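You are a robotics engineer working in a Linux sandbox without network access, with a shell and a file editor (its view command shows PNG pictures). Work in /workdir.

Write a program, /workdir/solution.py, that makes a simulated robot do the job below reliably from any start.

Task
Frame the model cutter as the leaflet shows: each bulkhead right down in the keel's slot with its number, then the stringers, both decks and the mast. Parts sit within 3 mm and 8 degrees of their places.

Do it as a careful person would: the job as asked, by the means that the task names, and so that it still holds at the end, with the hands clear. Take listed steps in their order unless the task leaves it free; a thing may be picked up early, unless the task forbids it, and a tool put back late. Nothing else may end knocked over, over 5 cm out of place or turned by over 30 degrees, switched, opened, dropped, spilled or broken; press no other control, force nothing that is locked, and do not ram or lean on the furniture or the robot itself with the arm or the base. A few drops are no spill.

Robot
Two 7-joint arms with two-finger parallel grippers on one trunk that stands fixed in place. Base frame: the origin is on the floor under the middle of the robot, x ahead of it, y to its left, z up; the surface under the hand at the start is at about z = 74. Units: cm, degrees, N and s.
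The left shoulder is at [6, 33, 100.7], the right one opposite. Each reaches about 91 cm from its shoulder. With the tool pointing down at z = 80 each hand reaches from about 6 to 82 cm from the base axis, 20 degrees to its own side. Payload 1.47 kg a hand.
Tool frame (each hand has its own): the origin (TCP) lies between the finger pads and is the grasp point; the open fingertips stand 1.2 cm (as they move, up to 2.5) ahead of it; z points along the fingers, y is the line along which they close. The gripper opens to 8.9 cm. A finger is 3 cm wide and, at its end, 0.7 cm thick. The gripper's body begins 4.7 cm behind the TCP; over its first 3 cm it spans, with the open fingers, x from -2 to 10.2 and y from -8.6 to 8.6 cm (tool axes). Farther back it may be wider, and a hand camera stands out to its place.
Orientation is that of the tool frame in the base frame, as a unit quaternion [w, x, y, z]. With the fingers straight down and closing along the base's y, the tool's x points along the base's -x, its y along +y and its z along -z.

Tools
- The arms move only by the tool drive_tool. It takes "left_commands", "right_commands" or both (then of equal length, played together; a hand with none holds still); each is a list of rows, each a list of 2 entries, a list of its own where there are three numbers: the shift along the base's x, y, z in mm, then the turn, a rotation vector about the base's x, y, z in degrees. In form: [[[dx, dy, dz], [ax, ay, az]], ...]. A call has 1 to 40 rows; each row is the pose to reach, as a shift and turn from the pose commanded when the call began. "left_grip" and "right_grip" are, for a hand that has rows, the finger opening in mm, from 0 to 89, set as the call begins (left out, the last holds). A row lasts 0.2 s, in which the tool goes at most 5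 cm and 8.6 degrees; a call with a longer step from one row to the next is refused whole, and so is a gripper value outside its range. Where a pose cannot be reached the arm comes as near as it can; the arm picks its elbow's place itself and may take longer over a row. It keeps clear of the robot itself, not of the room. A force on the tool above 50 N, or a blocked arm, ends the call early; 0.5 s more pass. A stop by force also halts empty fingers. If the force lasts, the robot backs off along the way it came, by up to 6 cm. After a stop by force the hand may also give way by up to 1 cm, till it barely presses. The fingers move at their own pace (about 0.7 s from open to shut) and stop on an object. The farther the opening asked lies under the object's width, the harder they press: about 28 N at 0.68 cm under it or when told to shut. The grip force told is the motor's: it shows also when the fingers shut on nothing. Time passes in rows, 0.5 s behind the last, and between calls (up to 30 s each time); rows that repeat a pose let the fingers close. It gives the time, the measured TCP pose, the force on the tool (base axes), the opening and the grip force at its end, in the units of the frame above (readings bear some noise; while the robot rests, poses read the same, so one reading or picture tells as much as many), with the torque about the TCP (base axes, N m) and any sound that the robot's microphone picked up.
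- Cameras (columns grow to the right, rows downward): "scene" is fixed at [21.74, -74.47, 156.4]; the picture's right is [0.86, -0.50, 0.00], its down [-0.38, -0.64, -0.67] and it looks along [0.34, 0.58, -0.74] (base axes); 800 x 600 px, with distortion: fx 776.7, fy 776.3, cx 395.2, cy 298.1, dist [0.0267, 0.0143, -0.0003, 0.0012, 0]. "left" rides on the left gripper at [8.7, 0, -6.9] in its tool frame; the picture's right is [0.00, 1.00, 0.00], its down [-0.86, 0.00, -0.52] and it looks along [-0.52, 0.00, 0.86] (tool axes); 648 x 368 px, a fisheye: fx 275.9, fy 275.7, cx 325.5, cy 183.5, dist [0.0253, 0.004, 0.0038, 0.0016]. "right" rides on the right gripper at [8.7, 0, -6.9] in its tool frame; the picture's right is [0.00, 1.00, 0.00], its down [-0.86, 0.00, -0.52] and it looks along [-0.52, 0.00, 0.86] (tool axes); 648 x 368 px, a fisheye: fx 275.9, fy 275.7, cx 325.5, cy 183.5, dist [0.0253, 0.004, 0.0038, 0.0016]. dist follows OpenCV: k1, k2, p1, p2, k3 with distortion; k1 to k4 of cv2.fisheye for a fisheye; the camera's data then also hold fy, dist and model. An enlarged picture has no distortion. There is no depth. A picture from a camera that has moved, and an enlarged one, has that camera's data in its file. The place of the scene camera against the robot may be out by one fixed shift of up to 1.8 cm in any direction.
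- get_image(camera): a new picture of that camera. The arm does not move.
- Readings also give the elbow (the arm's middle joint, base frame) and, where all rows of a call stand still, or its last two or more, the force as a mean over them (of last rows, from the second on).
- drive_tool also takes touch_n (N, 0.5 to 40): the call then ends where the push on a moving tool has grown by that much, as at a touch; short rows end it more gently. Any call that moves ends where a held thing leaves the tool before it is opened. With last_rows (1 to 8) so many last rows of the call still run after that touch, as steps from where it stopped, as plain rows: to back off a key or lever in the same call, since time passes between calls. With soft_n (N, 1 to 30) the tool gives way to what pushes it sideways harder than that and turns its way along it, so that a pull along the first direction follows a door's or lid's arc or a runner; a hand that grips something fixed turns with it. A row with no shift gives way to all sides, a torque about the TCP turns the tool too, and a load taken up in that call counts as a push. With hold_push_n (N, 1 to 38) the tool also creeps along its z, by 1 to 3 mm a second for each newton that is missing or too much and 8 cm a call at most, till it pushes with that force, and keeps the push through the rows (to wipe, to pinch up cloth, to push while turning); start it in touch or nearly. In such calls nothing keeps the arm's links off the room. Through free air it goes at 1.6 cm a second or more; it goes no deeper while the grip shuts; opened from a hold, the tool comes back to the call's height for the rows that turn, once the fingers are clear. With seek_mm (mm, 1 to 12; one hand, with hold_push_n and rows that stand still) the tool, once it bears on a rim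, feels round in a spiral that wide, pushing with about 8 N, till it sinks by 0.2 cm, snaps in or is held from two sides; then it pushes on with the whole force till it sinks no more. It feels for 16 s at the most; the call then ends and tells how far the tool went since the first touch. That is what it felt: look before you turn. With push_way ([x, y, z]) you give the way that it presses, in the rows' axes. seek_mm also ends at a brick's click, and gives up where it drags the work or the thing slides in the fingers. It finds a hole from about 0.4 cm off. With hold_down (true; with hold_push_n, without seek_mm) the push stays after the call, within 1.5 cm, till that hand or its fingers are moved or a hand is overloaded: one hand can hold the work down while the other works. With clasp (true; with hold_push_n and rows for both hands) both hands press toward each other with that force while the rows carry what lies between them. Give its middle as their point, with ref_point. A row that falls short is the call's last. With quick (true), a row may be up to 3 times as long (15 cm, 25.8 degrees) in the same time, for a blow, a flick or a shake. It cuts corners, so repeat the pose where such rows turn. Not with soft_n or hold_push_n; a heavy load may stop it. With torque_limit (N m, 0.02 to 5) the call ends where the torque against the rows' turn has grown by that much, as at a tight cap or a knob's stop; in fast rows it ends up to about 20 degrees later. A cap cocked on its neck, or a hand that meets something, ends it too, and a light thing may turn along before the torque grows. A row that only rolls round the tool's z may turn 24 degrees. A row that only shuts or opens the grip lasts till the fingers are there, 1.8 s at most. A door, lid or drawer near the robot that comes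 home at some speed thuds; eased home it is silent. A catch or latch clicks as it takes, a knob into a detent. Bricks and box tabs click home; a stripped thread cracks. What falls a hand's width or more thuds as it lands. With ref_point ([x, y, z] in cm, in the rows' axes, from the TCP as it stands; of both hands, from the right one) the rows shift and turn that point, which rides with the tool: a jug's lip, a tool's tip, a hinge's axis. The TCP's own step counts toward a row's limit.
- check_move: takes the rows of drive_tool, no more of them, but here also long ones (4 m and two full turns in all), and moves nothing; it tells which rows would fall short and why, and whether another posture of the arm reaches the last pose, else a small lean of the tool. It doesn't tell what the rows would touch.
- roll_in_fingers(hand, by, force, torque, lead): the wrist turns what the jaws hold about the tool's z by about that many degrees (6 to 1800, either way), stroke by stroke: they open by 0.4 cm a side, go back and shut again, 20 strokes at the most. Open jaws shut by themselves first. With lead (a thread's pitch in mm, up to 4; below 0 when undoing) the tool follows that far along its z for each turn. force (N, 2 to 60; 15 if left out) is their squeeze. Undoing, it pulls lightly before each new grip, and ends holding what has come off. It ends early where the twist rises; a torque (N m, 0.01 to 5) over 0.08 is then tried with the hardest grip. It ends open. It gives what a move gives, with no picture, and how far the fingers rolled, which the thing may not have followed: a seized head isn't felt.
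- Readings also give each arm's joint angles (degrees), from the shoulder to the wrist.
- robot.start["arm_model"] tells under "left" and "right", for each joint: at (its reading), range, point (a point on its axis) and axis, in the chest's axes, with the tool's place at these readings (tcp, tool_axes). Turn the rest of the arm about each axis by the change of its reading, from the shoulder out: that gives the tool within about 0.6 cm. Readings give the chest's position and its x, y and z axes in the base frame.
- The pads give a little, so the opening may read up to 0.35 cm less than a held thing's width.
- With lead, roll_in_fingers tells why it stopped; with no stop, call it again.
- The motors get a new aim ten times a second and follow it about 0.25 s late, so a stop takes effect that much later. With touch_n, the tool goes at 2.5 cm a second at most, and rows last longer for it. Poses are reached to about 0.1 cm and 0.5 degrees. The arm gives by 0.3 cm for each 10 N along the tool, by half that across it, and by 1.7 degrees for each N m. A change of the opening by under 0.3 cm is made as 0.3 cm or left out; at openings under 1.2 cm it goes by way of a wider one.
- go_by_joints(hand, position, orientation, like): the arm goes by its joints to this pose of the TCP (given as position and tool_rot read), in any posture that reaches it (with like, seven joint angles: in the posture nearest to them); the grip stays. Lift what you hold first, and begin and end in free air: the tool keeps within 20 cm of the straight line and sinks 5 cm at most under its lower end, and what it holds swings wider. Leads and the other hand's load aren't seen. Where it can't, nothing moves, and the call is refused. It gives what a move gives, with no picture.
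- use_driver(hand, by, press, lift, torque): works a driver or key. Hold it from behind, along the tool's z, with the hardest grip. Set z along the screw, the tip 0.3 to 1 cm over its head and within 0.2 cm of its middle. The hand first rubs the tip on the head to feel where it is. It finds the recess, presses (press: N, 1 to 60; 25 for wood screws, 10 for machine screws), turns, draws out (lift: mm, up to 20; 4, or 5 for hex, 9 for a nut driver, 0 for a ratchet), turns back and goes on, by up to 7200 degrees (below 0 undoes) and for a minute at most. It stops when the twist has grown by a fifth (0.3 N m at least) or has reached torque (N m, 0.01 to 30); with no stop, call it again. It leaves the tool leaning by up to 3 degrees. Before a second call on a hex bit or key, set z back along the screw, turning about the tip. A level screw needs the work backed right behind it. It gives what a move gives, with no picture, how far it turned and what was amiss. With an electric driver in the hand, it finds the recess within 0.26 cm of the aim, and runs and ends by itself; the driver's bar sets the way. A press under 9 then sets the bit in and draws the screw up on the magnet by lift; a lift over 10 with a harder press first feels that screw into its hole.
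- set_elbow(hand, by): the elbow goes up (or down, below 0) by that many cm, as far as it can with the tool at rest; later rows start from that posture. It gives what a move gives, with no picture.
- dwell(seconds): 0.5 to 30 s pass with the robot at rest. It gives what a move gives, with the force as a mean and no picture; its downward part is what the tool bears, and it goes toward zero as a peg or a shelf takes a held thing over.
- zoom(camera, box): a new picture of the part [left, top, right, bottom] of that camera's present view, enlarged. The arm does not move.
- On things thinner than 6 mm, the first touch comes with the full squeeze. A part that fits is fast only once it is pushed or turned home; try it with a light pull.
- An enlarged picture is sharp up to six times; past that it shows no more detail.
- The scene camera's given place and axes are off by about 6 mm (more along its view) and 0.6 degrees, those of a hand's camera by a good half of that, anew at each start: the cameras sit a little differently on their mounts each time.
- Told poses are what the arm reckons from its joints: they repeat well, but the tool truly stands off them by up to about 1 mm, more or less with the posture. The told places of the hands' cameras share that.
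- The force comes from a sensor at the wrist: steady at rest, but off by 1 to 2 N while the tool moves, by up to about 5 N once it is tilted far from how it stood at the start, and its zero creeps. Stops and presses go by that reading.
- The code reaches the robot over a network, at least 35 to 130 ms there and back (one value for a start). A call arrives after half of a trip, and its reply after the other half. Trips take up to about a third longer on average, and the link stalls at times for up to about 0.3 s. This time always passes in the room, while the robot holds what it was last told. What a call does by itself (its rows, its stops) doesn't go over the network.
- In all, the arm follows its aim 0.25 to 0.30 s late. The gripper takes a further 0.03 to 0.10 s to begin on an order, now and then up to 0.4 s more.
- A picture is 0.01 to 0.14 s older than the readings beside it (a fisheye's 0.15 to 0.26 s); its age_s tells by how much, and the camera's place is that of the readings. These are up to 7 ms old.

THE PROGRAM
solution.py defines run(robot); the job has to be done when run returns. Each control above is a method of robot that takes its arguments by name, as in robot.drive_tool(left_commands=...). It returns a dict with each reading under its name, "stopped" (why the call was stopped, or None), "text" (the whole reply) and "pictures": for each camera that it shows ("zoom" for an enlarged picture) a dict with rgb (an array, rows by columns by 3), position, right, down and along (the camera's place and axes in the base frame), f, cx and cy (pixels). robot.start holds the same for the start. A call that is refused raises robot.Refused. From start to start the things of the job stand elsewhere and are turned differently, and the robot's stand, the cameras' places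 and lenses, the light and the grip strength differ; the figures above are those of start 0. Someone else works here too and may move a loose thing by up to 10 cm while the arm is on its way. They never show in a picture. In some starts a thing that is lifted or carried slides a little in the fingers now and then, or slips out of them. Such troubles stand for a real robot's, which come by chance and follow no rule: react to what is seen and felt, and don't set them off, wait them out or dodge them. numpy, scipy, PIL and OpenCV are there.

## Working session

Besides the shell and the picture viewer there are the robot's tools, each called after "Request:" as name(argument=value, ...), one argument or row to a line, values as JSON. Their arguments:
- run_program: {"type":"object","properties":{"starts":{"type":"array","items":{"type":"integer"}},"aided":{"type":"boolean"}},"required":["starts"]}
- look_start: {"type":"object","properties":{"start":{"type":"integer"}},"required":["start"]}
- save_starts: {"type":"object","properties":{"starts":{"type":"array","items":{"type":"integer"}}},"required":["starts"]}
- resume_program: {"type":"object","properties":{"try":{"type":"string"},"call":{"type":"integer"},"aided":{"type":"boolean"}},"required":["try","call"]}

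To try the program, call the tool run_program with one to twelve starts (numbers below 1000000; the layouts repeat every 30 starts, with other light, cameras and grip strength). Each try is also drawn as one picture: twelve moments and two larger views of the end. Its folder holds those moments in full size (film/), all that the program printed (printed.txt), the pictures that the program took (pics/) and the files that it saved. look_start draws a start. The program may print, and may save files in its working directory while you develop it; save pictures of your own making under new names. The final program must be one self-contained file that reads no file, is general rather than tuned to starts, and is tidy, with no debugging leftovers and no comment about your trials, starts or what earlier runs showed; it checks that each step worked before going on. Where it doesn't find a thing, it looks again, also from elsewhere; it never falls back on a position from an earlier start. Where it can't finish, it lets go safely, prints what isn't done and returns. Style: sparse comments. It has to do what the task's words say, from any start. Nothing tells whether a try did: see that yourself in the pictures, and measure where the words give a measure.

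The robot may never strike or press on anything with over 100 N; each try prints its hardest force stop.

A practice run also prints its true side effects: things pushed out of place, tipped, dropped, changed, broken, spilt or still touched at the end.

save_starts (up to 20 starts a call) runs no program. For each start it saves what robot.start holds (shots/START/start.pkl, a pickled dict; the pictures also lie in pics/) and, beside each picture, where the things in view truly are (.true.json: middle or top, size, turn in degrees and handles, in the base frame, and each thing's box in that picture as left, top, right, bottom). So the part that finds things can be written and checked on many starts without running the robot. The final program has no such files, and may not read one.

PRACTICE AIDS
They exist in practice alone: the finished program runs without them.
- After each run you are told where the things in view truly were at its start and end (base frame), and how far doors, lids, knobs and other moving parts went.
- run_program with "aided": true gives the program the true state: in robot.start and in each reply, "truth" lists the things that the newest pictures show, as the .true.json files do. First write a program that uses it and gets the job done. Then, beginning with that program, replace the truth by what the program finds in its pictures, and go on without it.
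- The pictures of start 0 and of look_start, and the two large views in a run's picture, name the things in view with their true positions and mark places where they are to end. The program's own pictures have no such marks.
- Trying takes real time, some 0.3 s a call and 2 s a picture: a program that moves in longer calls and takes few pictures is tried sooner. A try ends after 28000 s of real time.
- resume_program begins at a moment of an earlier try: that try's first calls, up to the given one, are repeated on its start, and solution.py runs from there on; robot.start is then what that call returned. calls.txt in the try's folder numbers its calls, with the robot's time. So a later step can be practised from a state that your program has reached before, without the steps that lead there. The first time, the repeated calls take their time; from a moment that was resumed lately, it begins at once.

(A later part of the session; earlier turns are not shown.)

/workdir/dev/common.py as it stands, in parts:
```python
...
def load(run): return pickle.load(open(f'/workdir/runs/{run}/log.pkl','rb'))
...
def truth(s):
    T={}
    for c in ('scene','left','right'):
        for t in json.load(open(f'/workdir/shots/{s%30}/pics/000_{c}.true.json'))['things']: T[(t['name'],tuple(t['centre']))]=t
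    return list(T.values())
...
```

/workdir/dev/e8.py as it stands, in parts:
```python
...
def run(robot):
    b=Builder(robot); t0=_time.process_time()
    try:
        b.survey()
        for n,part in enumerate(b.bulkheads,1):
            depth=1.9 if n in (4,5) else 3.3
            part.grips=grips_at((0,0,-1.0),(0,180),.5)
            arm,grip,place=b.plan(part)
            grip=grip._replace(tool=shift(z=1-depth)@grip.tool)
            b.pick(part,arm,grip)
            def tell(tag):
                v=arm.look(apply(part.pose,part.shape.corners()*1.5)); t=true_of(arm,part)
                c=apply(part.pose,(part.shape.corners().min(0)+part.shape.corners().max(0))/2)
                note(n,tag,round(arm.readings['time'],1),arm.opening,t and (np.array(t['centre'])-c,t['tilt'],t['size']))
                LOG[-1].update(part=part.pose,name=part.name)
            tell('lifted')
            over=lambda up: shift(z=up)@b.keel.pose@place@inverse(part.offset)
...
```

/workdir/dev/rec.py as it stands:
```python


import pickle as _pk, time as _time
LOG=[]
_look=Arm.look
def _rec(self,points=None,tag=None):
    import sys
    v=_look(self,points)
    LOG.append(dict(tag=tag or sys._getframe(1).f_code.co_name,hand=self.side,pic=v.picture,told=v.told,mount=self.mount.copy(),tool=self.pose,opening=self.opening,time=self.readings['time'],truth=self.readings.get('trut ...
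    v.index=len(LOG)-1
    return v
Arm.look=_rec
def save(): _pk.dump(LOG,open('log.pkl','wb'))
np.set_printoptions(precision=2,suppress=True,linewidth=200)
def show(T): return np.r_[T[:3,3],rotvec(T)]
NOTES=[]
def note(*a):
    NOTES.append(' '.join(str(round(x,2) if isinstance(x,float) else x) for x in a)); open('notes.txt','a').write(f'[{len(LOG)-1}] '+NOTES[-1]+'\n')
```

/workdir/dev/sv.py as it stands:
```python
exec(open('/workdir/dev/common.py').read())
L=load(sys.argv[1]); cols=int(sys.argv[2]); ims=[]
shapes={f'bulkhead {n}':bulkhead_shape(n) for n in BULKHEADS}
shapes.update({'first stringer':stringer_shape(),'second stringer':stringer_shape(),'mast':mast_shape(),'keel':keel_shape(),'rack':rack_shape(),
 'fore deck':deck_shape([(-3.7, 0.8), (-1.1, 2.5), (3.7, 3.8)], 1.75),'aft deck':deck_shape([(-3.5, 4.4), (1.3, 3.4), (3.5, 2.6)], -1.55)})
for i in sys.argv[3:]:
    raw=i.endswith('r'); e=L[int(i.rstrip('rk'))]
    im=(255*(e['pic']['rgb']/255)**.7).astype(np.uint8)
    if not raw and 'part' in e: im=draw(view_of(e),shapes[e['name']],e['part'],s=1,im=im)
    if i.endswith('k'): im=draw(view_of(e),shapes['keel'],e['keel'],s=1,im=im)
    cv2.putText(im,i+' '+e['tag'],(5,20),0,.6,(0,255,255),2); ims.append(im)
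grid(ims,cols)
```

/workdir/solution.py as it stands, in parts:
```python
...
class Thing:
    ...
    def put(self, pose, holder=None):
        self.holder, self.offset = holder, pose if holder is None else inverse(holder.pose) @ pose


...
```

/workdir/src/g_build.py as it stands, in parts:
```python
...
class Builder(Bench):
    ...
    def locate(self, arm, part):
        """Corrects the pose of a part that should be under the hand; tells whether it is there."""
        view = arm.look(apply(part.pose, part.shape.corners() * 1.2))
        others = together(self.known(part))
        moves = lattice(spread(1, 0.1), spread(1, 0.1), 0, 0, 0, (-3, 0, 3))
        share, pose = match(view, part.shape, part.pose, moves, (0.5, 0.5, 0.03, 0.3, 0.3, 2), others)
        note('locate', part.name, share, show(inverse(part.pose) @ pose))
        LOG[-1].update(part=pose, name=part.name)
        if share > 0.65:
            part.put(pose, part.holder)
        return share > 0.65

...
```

```bash
cd /workdir && for s in 4 7 16; do grep -v "keel\|grip" runs/015_start$s/notes.txt | cut -c1-130 | sed 's/array//g'; done
```

```text
[20] locate bulkhead 1 0.83 [-0.01  0.02  0.   -0.09  0.04  0.01]
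[21] 1 lifted 103.4 0.48 (([-0.  ,  0.02,  0.03]), 0, [4.8, 0.5, 5.6])
[22] 1 hover 112.7 0.48 (([0.05, 0.03, 0.02]), 0, [4.8, 0.5, 5.6])
[23] held bulkhead 1 0.67 [-0.02 -0.02 -0.    0.01 -0.07  0.03]
[24] 1 low 115.2 0.48 (([ 0.01, -0.03,  0.01]), 0, [4.8, 0.5, 5.6])
[25] 1 pushed 122.5 0.48 (([ 0.  ,  0.06, -0.05]), 0, [4.8, 0.5, 5.6])
[26] 1 released 128.4 8.88 (([0.03, 0.06, 0.01]), 0, [4.8, 0.5, 5.6])
[27] locate bulkhead 2 0.89 [-0.    0.    0.   -0.12  0.01  0.19]
[28] 2 lifted 148.4 0.48 (([0.03, 0.  , 0.14]), 0, [7.2, 0.5, 6.7])
[29] 2 hover 157.6 0.48 (([-0.03, -0.04,  0.09]), 0, [7.2, 0.5, 6.7])
[30] held bulkhead 2 0.64 [-0.01 -0.02 -0.01  0.1  -0.11  0.01]
[31] 2 low 160.3 0.48 (([-0.04, -0.02,  0.12]), 0, [7.2, 0.5, 6.7])
[32] 2 pushed 167.6 0.48 (([0.05, 0.06, 0.12]), 0, [7.2, 0.5, 6.7])
[33] 2 released 173.4 8.84 (([0.03, 0.06, 0.07]), 0, [7.2, 0.5, 6.7])
[34] locate bulkhead 3 0.75 [-0.04  0.   -0.   -0.07 -0.03  0.02]
[35] 3 lifted 193.8 0.48 (([ 0.  ,  0.04, -0.02]), 0, [9.0, 0.5, 6.4])
[36] 3 hover 203.6 0.48 (([-0.02, -0.02,  0.02]), 0, [9.0, 0.5, 6.4])
[37] held bulkhead 3 0.62 [-0.02 -0.03  0.    0.01  0.1   0.05]
[38] 3 low 206.3 0.48 (([ 0.01,  0.01, -0.03]), 0, [9.0, 0.5, 6.4])
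[39] 3 pushed 213.7 0.48 (([0.04, 0.07, 0.06]), 0, [9.0, 0.5, 6.4])
[40] 3 released 219.4 8.84 (([0.04, 0.06, 0.01]), 0, [9.0, 0.5, 6.4])
[22] locate bulkhead 1 0.93 [-0.02  0.05  0.   -0.07 -0.03 -0.14]
[23] 1 lifted 89.1 0.48 (([ 0.02,  0.01, -0.02]), 0, [4.8, 0.5, 5.6])
[24] 1 hover 98.2 0.48 (([-0.05,  0.01, -0.01]), 0, [4.8, 0.5, 5.6])
[25] held bulkhead 1 0.86 [ 0.    0.02  0.01 -0.   -0.04 -0.  ]
[26] 1 low 100.7 0.48 (([-0.03, -0.  ,  0.01]), 0, [4.8, 0.5, 5.6])
[27] 1 pushed 108.0 0.48 (([-0.04, -0.01,  0.03]), 0, [4.8, 0.5, 5.6])
[28] 1 released 113.7 8.88 (([-0.01,  0.08,  0.02]), 0, [4.8, 0.5, 5.6])
[29] locate bulkhead 2 0.92 [ 0.    0.03  0.01 -0.04 -0.01 -0.08]
[30] 2 lifted 133.2 0.48 (([-0.04, -0.03,  0.1 ]), 0, [7.2, 0.5, 6.7])
[31] 2 hover 142.2 0.48 (([-0.05, -0.01,  0.1 ]), 0, [7.2, 0.5, 6.7])
[32] held bulkhead 2 0.97 [ 0.    0.01 -0.01 -0.02 -0.    0.1 ]
[33] 2 low 144.7 0.48 (([-0.07, -0.04,  0.07]), 0, [7.2, 0.5, 6.7])
[34] 2 pushed 152.0 0.48 (([ 0.01, -0.01,  0.09]), 0, [7.2, 0.5, 6.7])
[35] 2 released 157.7 8.84 (([-0.07, -0.03,  0.05]), 0, [7.2, 0.5, 6.7])
[36] locate bulkhead 3 0.85 [ 0.01  0.04  0.   -0.08 -0.   -0.  ]
[37] 3 lifted 177.5 0.48 (([-0.02,  0.06,  0.05]), 0, [9.0, 0.5, 6.4])
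[38] 3 hover 186.9 0.48 (([-0.02, -0.03, -0.03]), 0, [9.0, 0.5, 6.4])
[39] held bulkhead 3 0.77 [-0.01  0.01 -0.01 -0.04 -0.05  0.07]
[40] 3 low 189.5 0.48 (([-0.02, -0.01, -0.03]), 0, [9.0, 0.5, 6.4])
[41] 3 pushed 196.8 0.48 (([-0.05, -0.02,  0.01]), 0, [9.0, 0.5, 6.4])
[42] 3 released 202.5 8.88 (([-0.02,  0.06,  0.  ]), 0, [9.0, 0.5, 6.4])
[37] locate bulkhead 1 0.62 [ 0.02 -0.01  0.01 -0.    0.05  0.74]
```

```bash
cd /workdir && sed -i 's/part.grips=grips_at((0,0,-1.0),(0,180),.5)/part.grips=grips_at((0,0,-0.3),(0,180),.5)/; s/shift(z=1-depth)/shift(z=.3-depth)/' dev/e8.py && sed -i 's/if share > 0.65:\n            part.put/XX/' src/g_build.py && python3 - <<'EOF'
s=open('/workdir/src/g_build.py').read()
s=s.replace("if share > 0.65:\n            part.put(pose, part.holder)\n        return share > 0.65","if share > 0.5:\n            part.put(pose, part.holder)\n        return share > 0.5")
open('/workdir/src/g_build.py','w').write(s)
EOF
cat src/*.py dev/rec.py dev/e8.py > solution.py
```

```text
(no output)
```

Request:
run_program(
  starts=[4,7],
)

```text
start 4: the program ran to its end; ended at 443 s after 264 calls; force stops 0; side effects: none; picture: runs/016_start4/film.png
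truly, at the start (base frame, cm): cutter keel middle [57.0, -16.6, 78.6], turned -87.0 degrees; number one bulkhead middle [30.3, -15.2, 77.6], turned -87.0 degrees; number two bulkhead middle [39.9, -14.6, 78.1], turned -87.0 degrees; number three bulkhead middle [34.4, -3.1, 78.0], turned -87.0 degrees; number four bulkhead middle [35.8, -26.7, 78.0], turned -87.0 degrees; number five bulkhead middle [40.5, -26.4, 78.0], turned -87.0 degrees; number six bulkhead middle [29.6, -3.4, 78.0], turned -87.0 degrees; number seven bulkhead middle [39.2, -2.8, 77.9], turned -87.0 degrees; number eight bulkhead middle [31.0, -26.9, 78.1], turned -87.0 degrees; number nine bulkhead middle [35.1, -14.9, 77.5], turned -87.0 degrees; stringer middle [68.0, 9.5, 74.7], turned 12.0 degrees; stringer middle [62.5, -43.0, 74.7], turned -179.0 degrees; pointed fore deck middle [43.9, 13.6, 74.9], turned 89.0 degrees; blunt aft deck middle [36.2, -45.4, 74.9], turned 126.0 degrees; wooden mast middle [41.0, -33.6, 82.3], turned 93.0 degrees; mast middle [44.4, 24.8, 80.5], turned -90.0 degrees
truly, at the end (base frame, cm): cutter keel middle [57.0, -16.6, 78.6], turned -87.0 degrees; number one bulkhead middle [56.3, -0.6, 80.4], turned -177.0 degrees; number two bulkhead middle [60.0, -4.3, 78.9], turned 154.0 degrees; number three bulkhead middle [60.3, -6.5, 78.8], turned 147.0 degrees; number four bulkhead middle [56.9, -12.6, 80.0], turned 3.0 degrees; number five bulkhead middle [51.4, -19.2, 76.0], turned -1.0 degrees; number six bulkhead middle [57.2, -20.6, 81.2], turned 5.0 degrees; number seven bulkhead middle [57.4, -24.6, 80.0], turned 3.0 degrees; number eight bulkhead middle [57.6, -28.6, 80.5], turned -177.0 degrees; number nine bulkhead middle [57.8, -32.6, 80.4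], turned 3.0 degrees; stringer middle [68.0, 9.5, 74.7], turned 12.0 degrees; stringer middle [62.5, -43.0, 74.7], turned -179.0 degrees; pointed fore deck middle [43.9, 13.6, 74.9], turned 89.0 degrees; blunt aft deck middle [36.2, -45.4, 74.9], turned 126.0 degrees; wooden mast middle [40.9, -33.6, 82.3], turned 93.0 degrees; cutter leaflet middle [81.6, -18.7, 87.3], turned -88.0 degrees
87 pics 442.5 35

start 7: the program ran to its end; ended at 430 s after 258 calls; force stops 0; side effects: none; picture: runs/016_start7/film.png
truly, at the start (base frame, cm): cutter keel middle [57.8, -21.6, 78.6], turned -90.0 degrees; number one bulkhead middle [34.8, -20.8, 77.6], turned -91.0 degrees; number two bulkhead middle [44.4, -21.0, 78.1], turned -91.0 degrees; number three bulkhead middle [39.9, -9.1, 78.0], turned -91.0 degrees; number four bulkhead middle [39.4, -32.7, 78.0], turned -91.0 degrees; number five bulkhead middle [44.2, -32.8, 78.0], turned -91.0 degrees; number six bulkhead middle [35.1, -9.0, 78.0], turned -91.0 degrees; number seven bulkhead middle [44.7, -9.2, 77.9], turned -91.0 degrees; number eight bulkhead middle [34.6, -32.6, 78.1], turned -91.0 degrees; number nine bulkhead middle [39.6, -20.9, 77.5], turned -91.0 degrees; stringer middle [53.2, 11.3, 74.7], turned 169.0 degrees; stringer middle [63.9, -47.1, 74.7], turned 9.0 degrees; pointed fore deck middle [35.3, 4.6, 74.9], turned 28.0 degrees; blunt aft deck middle [37.6, -52.3, 74.9], turned -82.0 degrees; wooden mast middle [44.0, -40.0, 82.3], turned 89.0 degrees; mast middle [44.4, 19.8, 80.5], turned -90.0 degrees
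truly, at the end (base frame, cm): cutter keel middle [57.8, -21.6, 78.6], turned -90.0 degrees; number one bulkhead middle [58.0, -5.7, 80.4], turned 179.0 degrees; number two bulkhead middle [58.0, -9.6, 80.4], turned 180.0 degrees; number three bulkhead middle [57.9, -13.7, 80.0], turned 179.0 degrees; number four bulkhead middle [57.9, -17.6, 80.0], turned 0.0 degrees; number five bulkhead middle [57.8, -21.6, 80.0], turned -180.0 degrees; number six bulkhead middle [57.8, -25.6, 80.0], turned 0.0 degrees; number seven bulkhead middle [57.8, -29.7, 80.0], turned 0.0 degrees; number eight bulkhead middle [57.8, -33.7, 80.5], turned 179.0 degrees; number nine bulkhead middle [57.7, -37.7, 80.4], turned 0.0 degrees; stringer middle [53.2, 11.3, 74.7], turned 169.0 degrees; stringer middle [63.9, -47.1, 74.7], turned 9.0 degrees; pointed fore deck middle [35.3, 4.6, 74.9], turned 28.0 degrees; blunt aft deck middle [37.6, -52.3, 74.9], turned -82.0 degrees; wooden mast middle [44.0, -40.0, 82.3], turned 89.0 degrees; bulkhead rack middle [39.6, -22.3, 75.7], turned -91.0 degrees
85 pics 430.3 32
```

```bash
cd /workdir && for s in 4 7; do grep "held\|hover\| T " runs/016_start$s/notes.txt | cut -c1-130 | sed 's/array//g'; done
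```

```text
[29] 1 hover 127.6 0.48 None
[30] held bulkhead 1 0.7 [-0.01 -0.02 -0.01 -0.01 -0.28  0.03]
[36] 2 hover 172.7 0.48 None
[37] held bulkhead 2 0.55 [ 0.1   0.02  1.91  0.14 -0.11  0.05]
[43] 3 hover 215.4 0.48 None
[44] held bulkhead 3 0.6 [ 0.09 -0.01  2.04  0.17  0.49 -0.  ]
[50] 4 hover 250.2 0.48 None
[51] held bulkhead 4 0.7 [-0.02 -0.02  0.61  0.08 -0.49 -0.05]
[56] T the right arm was stopped on its way: stopped in row 5 (right hand): the held thing left the tool; the commanded pose is no
[57] 5 hover 287.3 0.0 None
[61] 6 hover 315.9 0.48 None
[62] held bulkhead 6 0.69 [-0.01 -0.02 -0.   -0.03 -0.04  0.04]
[68] 7 hover 350.2 0.48 None
[69] held bulkhead 7 0.58 [-0.01  0.    1.17  0.04  0.4  -0.05]
[75] 8 hover 387.7 0.48 None
[76] held bulkhead 8 0.84 [ 0.01 -0.03  0.    0.   -0.2  -0.01]
[82] 9 hover 426.8 0.48 None
[83] held bulkhead 9 0.58 [-0.   -0.01 -0.04  0.    0.03  0.01]
[24] 1 hover 100.8 0.48 None
[25] held bulkhead 1 0.85 [ 0.    0.03  0.02 -0.01 -0.07  0.  ]
[31] 2 hover 144.9 0.48 None
[32] held bulkhead 2 0.95 [ 0.01  0.01  0.   -0.05  0.14  0.1 ]
[38] 3 hover 189.8 0.48 None
[39] held bulkhead 3 0.75 [-0.01  0.02 -0.01  0.09 -0.17  0.14]
[45] 4 hover 226.4 0.48 None
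[46] held bulkhead 4 0.71 [ 0.    0.02 -0.04  0.01  0.34  0.09]
[52] 5 hover 262.8 0.48 None
[53] held bulkhead 5 0.72 [-0.01  0.02 -0.02  0.09  0.16  0.11]
[59] 6 hover 300.9 0.48 None
[60] held bulkhead 6 0.77 [ 0.04  0.02  0.49  0.04 -0.17  0.19]
[66] 7 hover 339.2 0.48 None
[67] held bulkhead 7 0.69 [0.02 0.03 0.01 0.   0.36 0.12]
[73] 8 hover 376.6 0.48 None
[74] held bulkhead 8 0.94 [ 0.    0.03 -0.02  0.06 -0.12  0.06]
[80] 9 hover 414.8 0.48 None
[81] held bulkhead 9 0.87 [-0.    0.03  0.01  0.03  0.09 -0.01]
```

```bash
cd /workdir && python3 dev/sv.py 016_start4 3 37 40r 44 47r 58r 86r
```

```text
(no output)
```

View /workdir/dev/m.png

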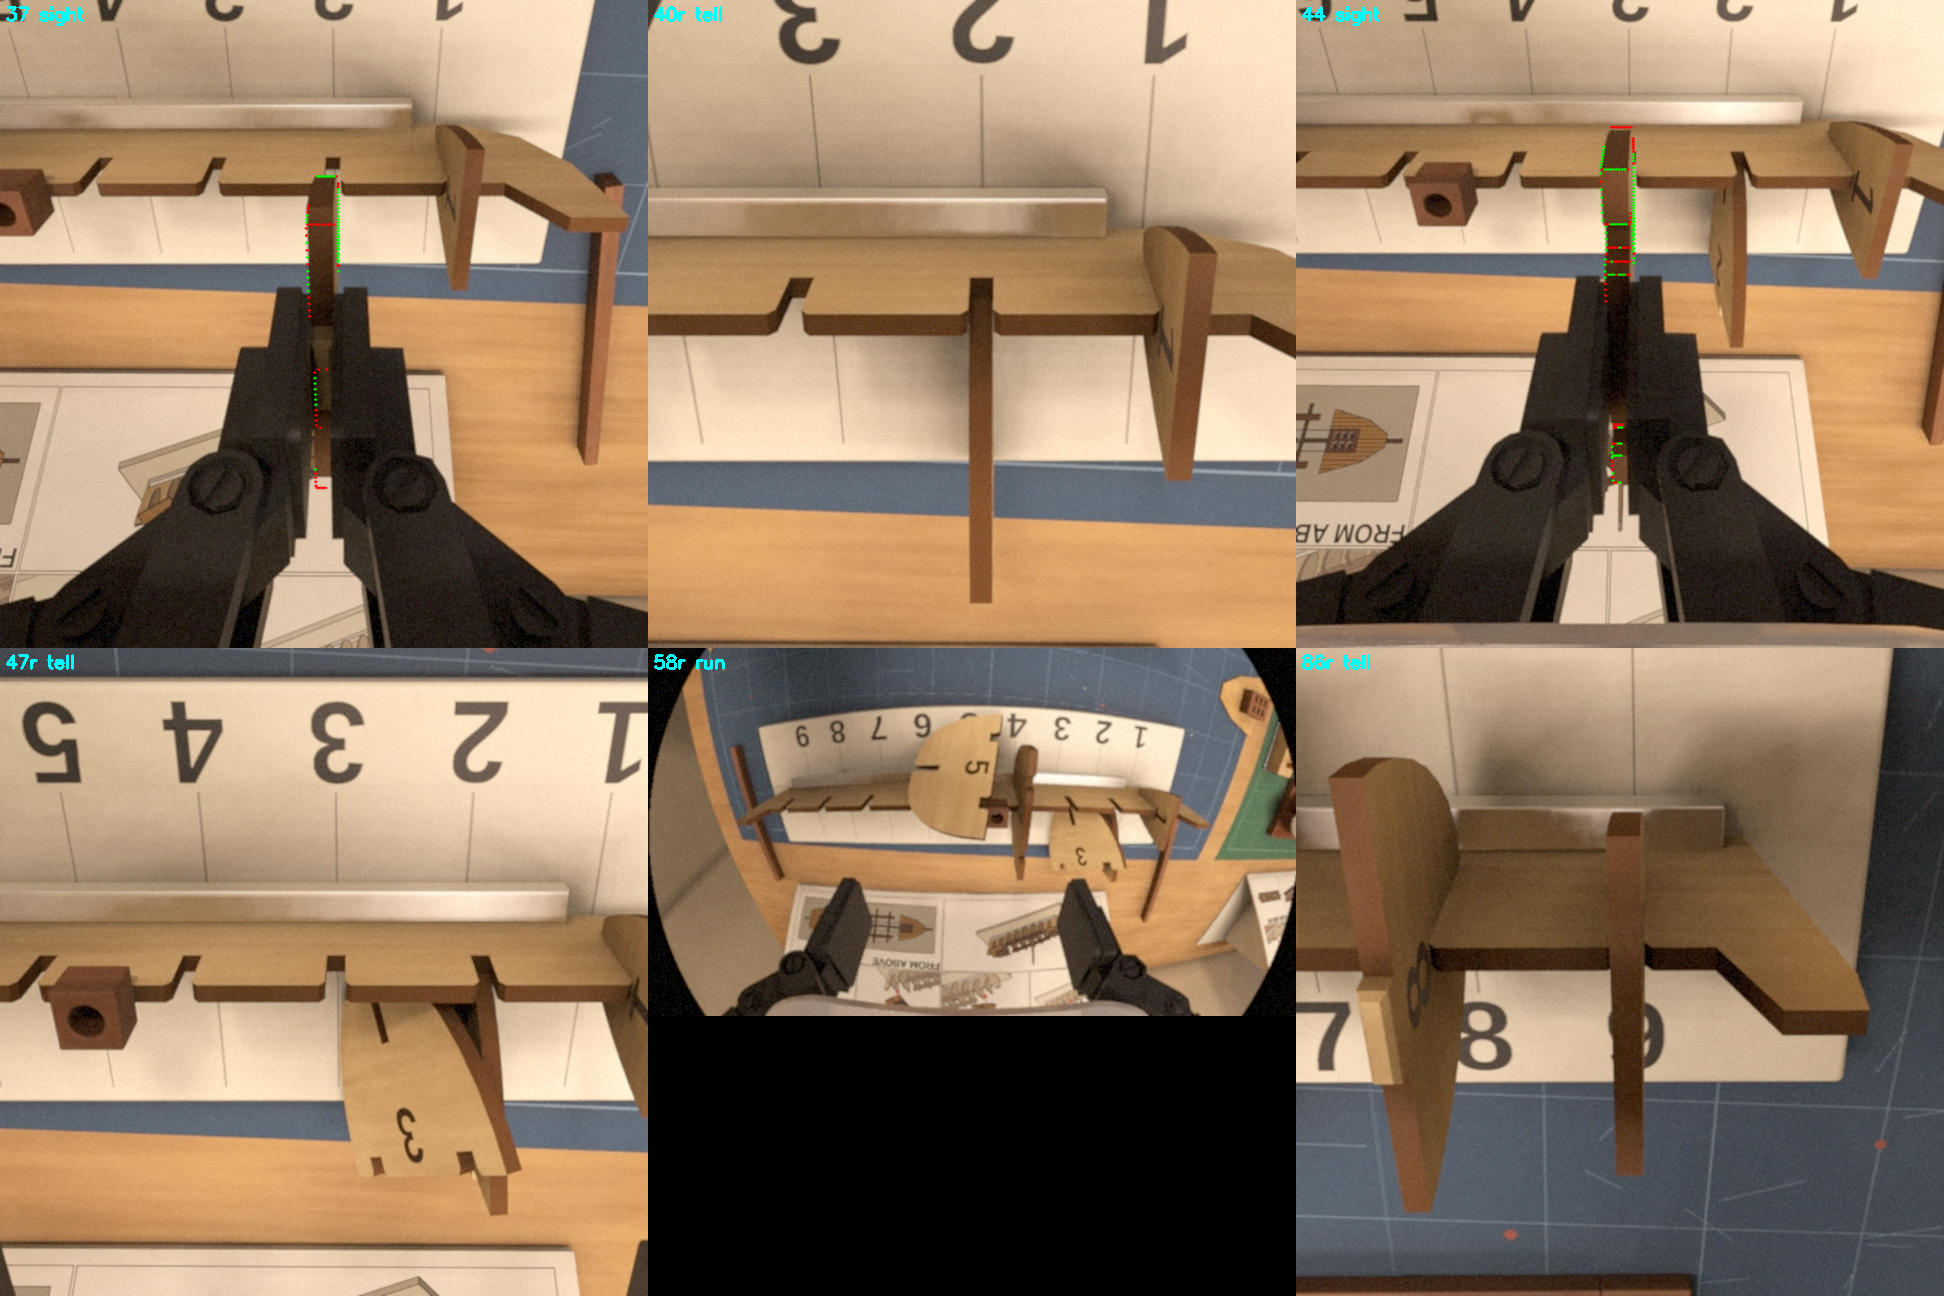

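```bash
cd /workdir && cat > dev/t.py <<'EOF'
exec(open('/workdir/dev/common.py').read())
S=pickle.load(open('shots/0/start.pkl','rb'))
print(S.keys())
for s in ('right','left'):
    m=S['arm_model'][s]; print(np.array(m['range']).T); print(np.array(m['point'])); print(np.array(m['axis']))
L=load('016_start4')
for i in (36,37,57):
    p=L[i]['pic']; print({k:(v if k!='rgb' else v.shape) for k,v in p.items()})
# leaflets and other things of all layouts relative to the keel
for s in range(30):
    T=truth(s); k=[t for t in T if t['name']=='cutter keel'][0]
    print(s,k['centre'][:2],[(t['name'][:9],t['centre'][:2],t['size'][:2],t['yaw']) for t in T if 'leaflet' in t['name']], [t['centre'][:2] for t in T if t['name']=='stringer'])
EOF
python3 dev/t.py | cut -c1-230
```

```text
dict_keys(['stopped', 'text', 'time', 'left_position', 'left_tool_rot', 'left_ft_force', 'left_ft_torque', 'left_gripper_width', 'left_finger_force', 'left_joint angles', 'left_elbow', 'right_position', 'right_tool_rot', 'right_ft
[[-175. -116. -175.   -3. -175.  -95. -175.]
 [ 175.  118.  175.  181.  175.  178.  175.]]
[[  6.   -33.     0.  ]
 [  6.   -33.     0.  ]
 [ -0.6  -44.08  26.31]
 [  3.3  -41.31  28.46]
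 [ 30.58 -19.56  32.44]
 [ 30.58 -19.56  32.44]
 [ 36.35 -14.61  22.74]]
[[ 0.     0.     1.   ]
 [-0.859  0.512  0.   ]
 [-0.225 -0.378  0.898]
 [-0.63   0.76   0.162]
 [ 0.754  0.648 -0.106]
 [-0.651  0.759 -0.   ]
 [ 0.    -0.    -1.   ]]
[[-175. -116. -175.   -3. -175.  -95. -175.]
 [ 175.  118.  175.  181.  175.  178.  175.]]
[[ 6.   33.    0.  ]
 [ 6.   33.    0.  ]
 [ 1.2  41.47 27.63]
 [ 5.12 38.38 29.26]
 [31.93 15.95 32.58]
 [31.93 15.95 32.58]
 [37.61 10.93 22.86]]
[[ 0.     0.    -1.   ]
 [ 0.87   0.493  0.   ]
 [ 0.164 -0.289 -0.943]
 [ 0.646  0.754 -0.119]
 [-0.744  0.656  0.126]
 [ 0.662  0.75  -0.   ]
 [ 0.002 -0.001  1.   ]]
{'position': array([47.73, -5.03, 97.39]), 'right': array([-0.045,  0.999, -0.005]), 'down': array([0.854, 0.041, 0.518]), 'along': array([ 0.518,  0.019, -0.855]), 'f': 616.2, 'cx': 374.1, 'cy': 145.2, 'age_s': 0.235, 'rgb': (648
{'position': array([47.73, -5.03, 97.4 ]), 'right': array([-0.045,  0.999, -0.005]), 'down': array([0.854, 0.041, 0.518]), 'along': array([ 0.518,  0.019, -0.855]), 'f': 583.7, 'cx': 344.6, 'cy': 222.5, 'age_s': 0.211, 'rgb': (648
{'position': array([ 48.3 , -17.1 ,  98.75]), 'right': array([-0.052,  0.999, -0.006]), 'down': array([0.856, 0.047, 0.515]), 'along': array([ 0.515,  0.022, -0.857]), 'f': 468.0, 'cx': 365.1, 'cy': 272.3, 'age_s': 0.239, 'rgb': (
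0 [56.5, -9.3] [] [[49.3, 19.6], [73.3, -37.1]]
1 [62.5, -15.5] [] [[70.4, 17.5], [64.4, -46.2]]
2 [53.2, -13.7] [] [[58.4, 17.7], [46.6, -42.7]]
3 [63.9, -22.2] [] [[73.2, 6.6], [55.9, -49.4]]
4 [57.0, -16.6] [] [[68.0, 9.5], [62.5, -43.0]]
5 [56.0, -10.9] [] [[58.6, 17.2], [64.4, -40.7]]
6 [61.8, -15.8] [] [[57.4, 14.5], [60.5, -45.6]]
7 [57.8, -21.6] [] [[53.2, 11.3], [63.9, -47.1]]
8 [50.7, -16.5] [] [[52.4, 15.5], [33.4, -47.7]]
9 [57.6, -12.7] [] [[53.4, 18.3], [54.0, -39.1]]
10 [56.9, -9.9] [] [[55.4, 21.4], [63.3, -41.9]]
11 [61.8, -12.2] [] [[58.1, 15.4], [68.5, -40.3]]
12 [58.7, -18.6] [] [[65.5, 13.2], [49.5, -46.8]]
13 [57.7, -8.3] [] [[50.6, 21.4], [48.5, -39.7]]
14 [69.3, -9.2] [] [[65.1, 19.9], [77.0, -35.2]]
15 [57.2, -12.2] [] [[60.0, 18.9], [59.6, -40.5]]
16 [51.6, -16.7] [] [[42.0, 17.0], [49.4, -44.2]]
17 [61.9, -11.6] [] [[71.2, 15.8], [56.3, -40.2]]
18 [70.0, -10.8] [] [[60.0, 17.8], [61.2, -39.2]]
19 [62.4, -9.3] [] [[54.7, 19.1], [65.0, -39.7]]
20 [58.5, -14.3] [] [[64.9, 19.2], [52.3, -46.3]]
21 [50.0, -15.9] [] [[45.9, 14.0], [47.0, -44.6]]
22 [66.3, -21.4] [] [[71.1, 12.8], [68.9, -48.4]]
23 [52.0, -13.2] [] [[45.6, 13.7], [49.5, -43.7]]
24 [66.6, -12.2] [] [[74.6, 19.6], [74.9, -39.2]]
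25 [59.2, -10.8] [] [[59.0, 21.7], [48.9, -41.6]]
26 [54.5, -16.5] [] [[51.3, 11.9], [45.2, -44.7]]
27 [56.9, -13.6] [] [[56.8, 22.1], [53.7, -41.6]]
28 [60.4, -14.6] [] [[62.2, 18.3], [62.6, -41.4]]
29 [57.6, -9.0] [] [[46.0, 20.3], [59.6, -41.8]]
```

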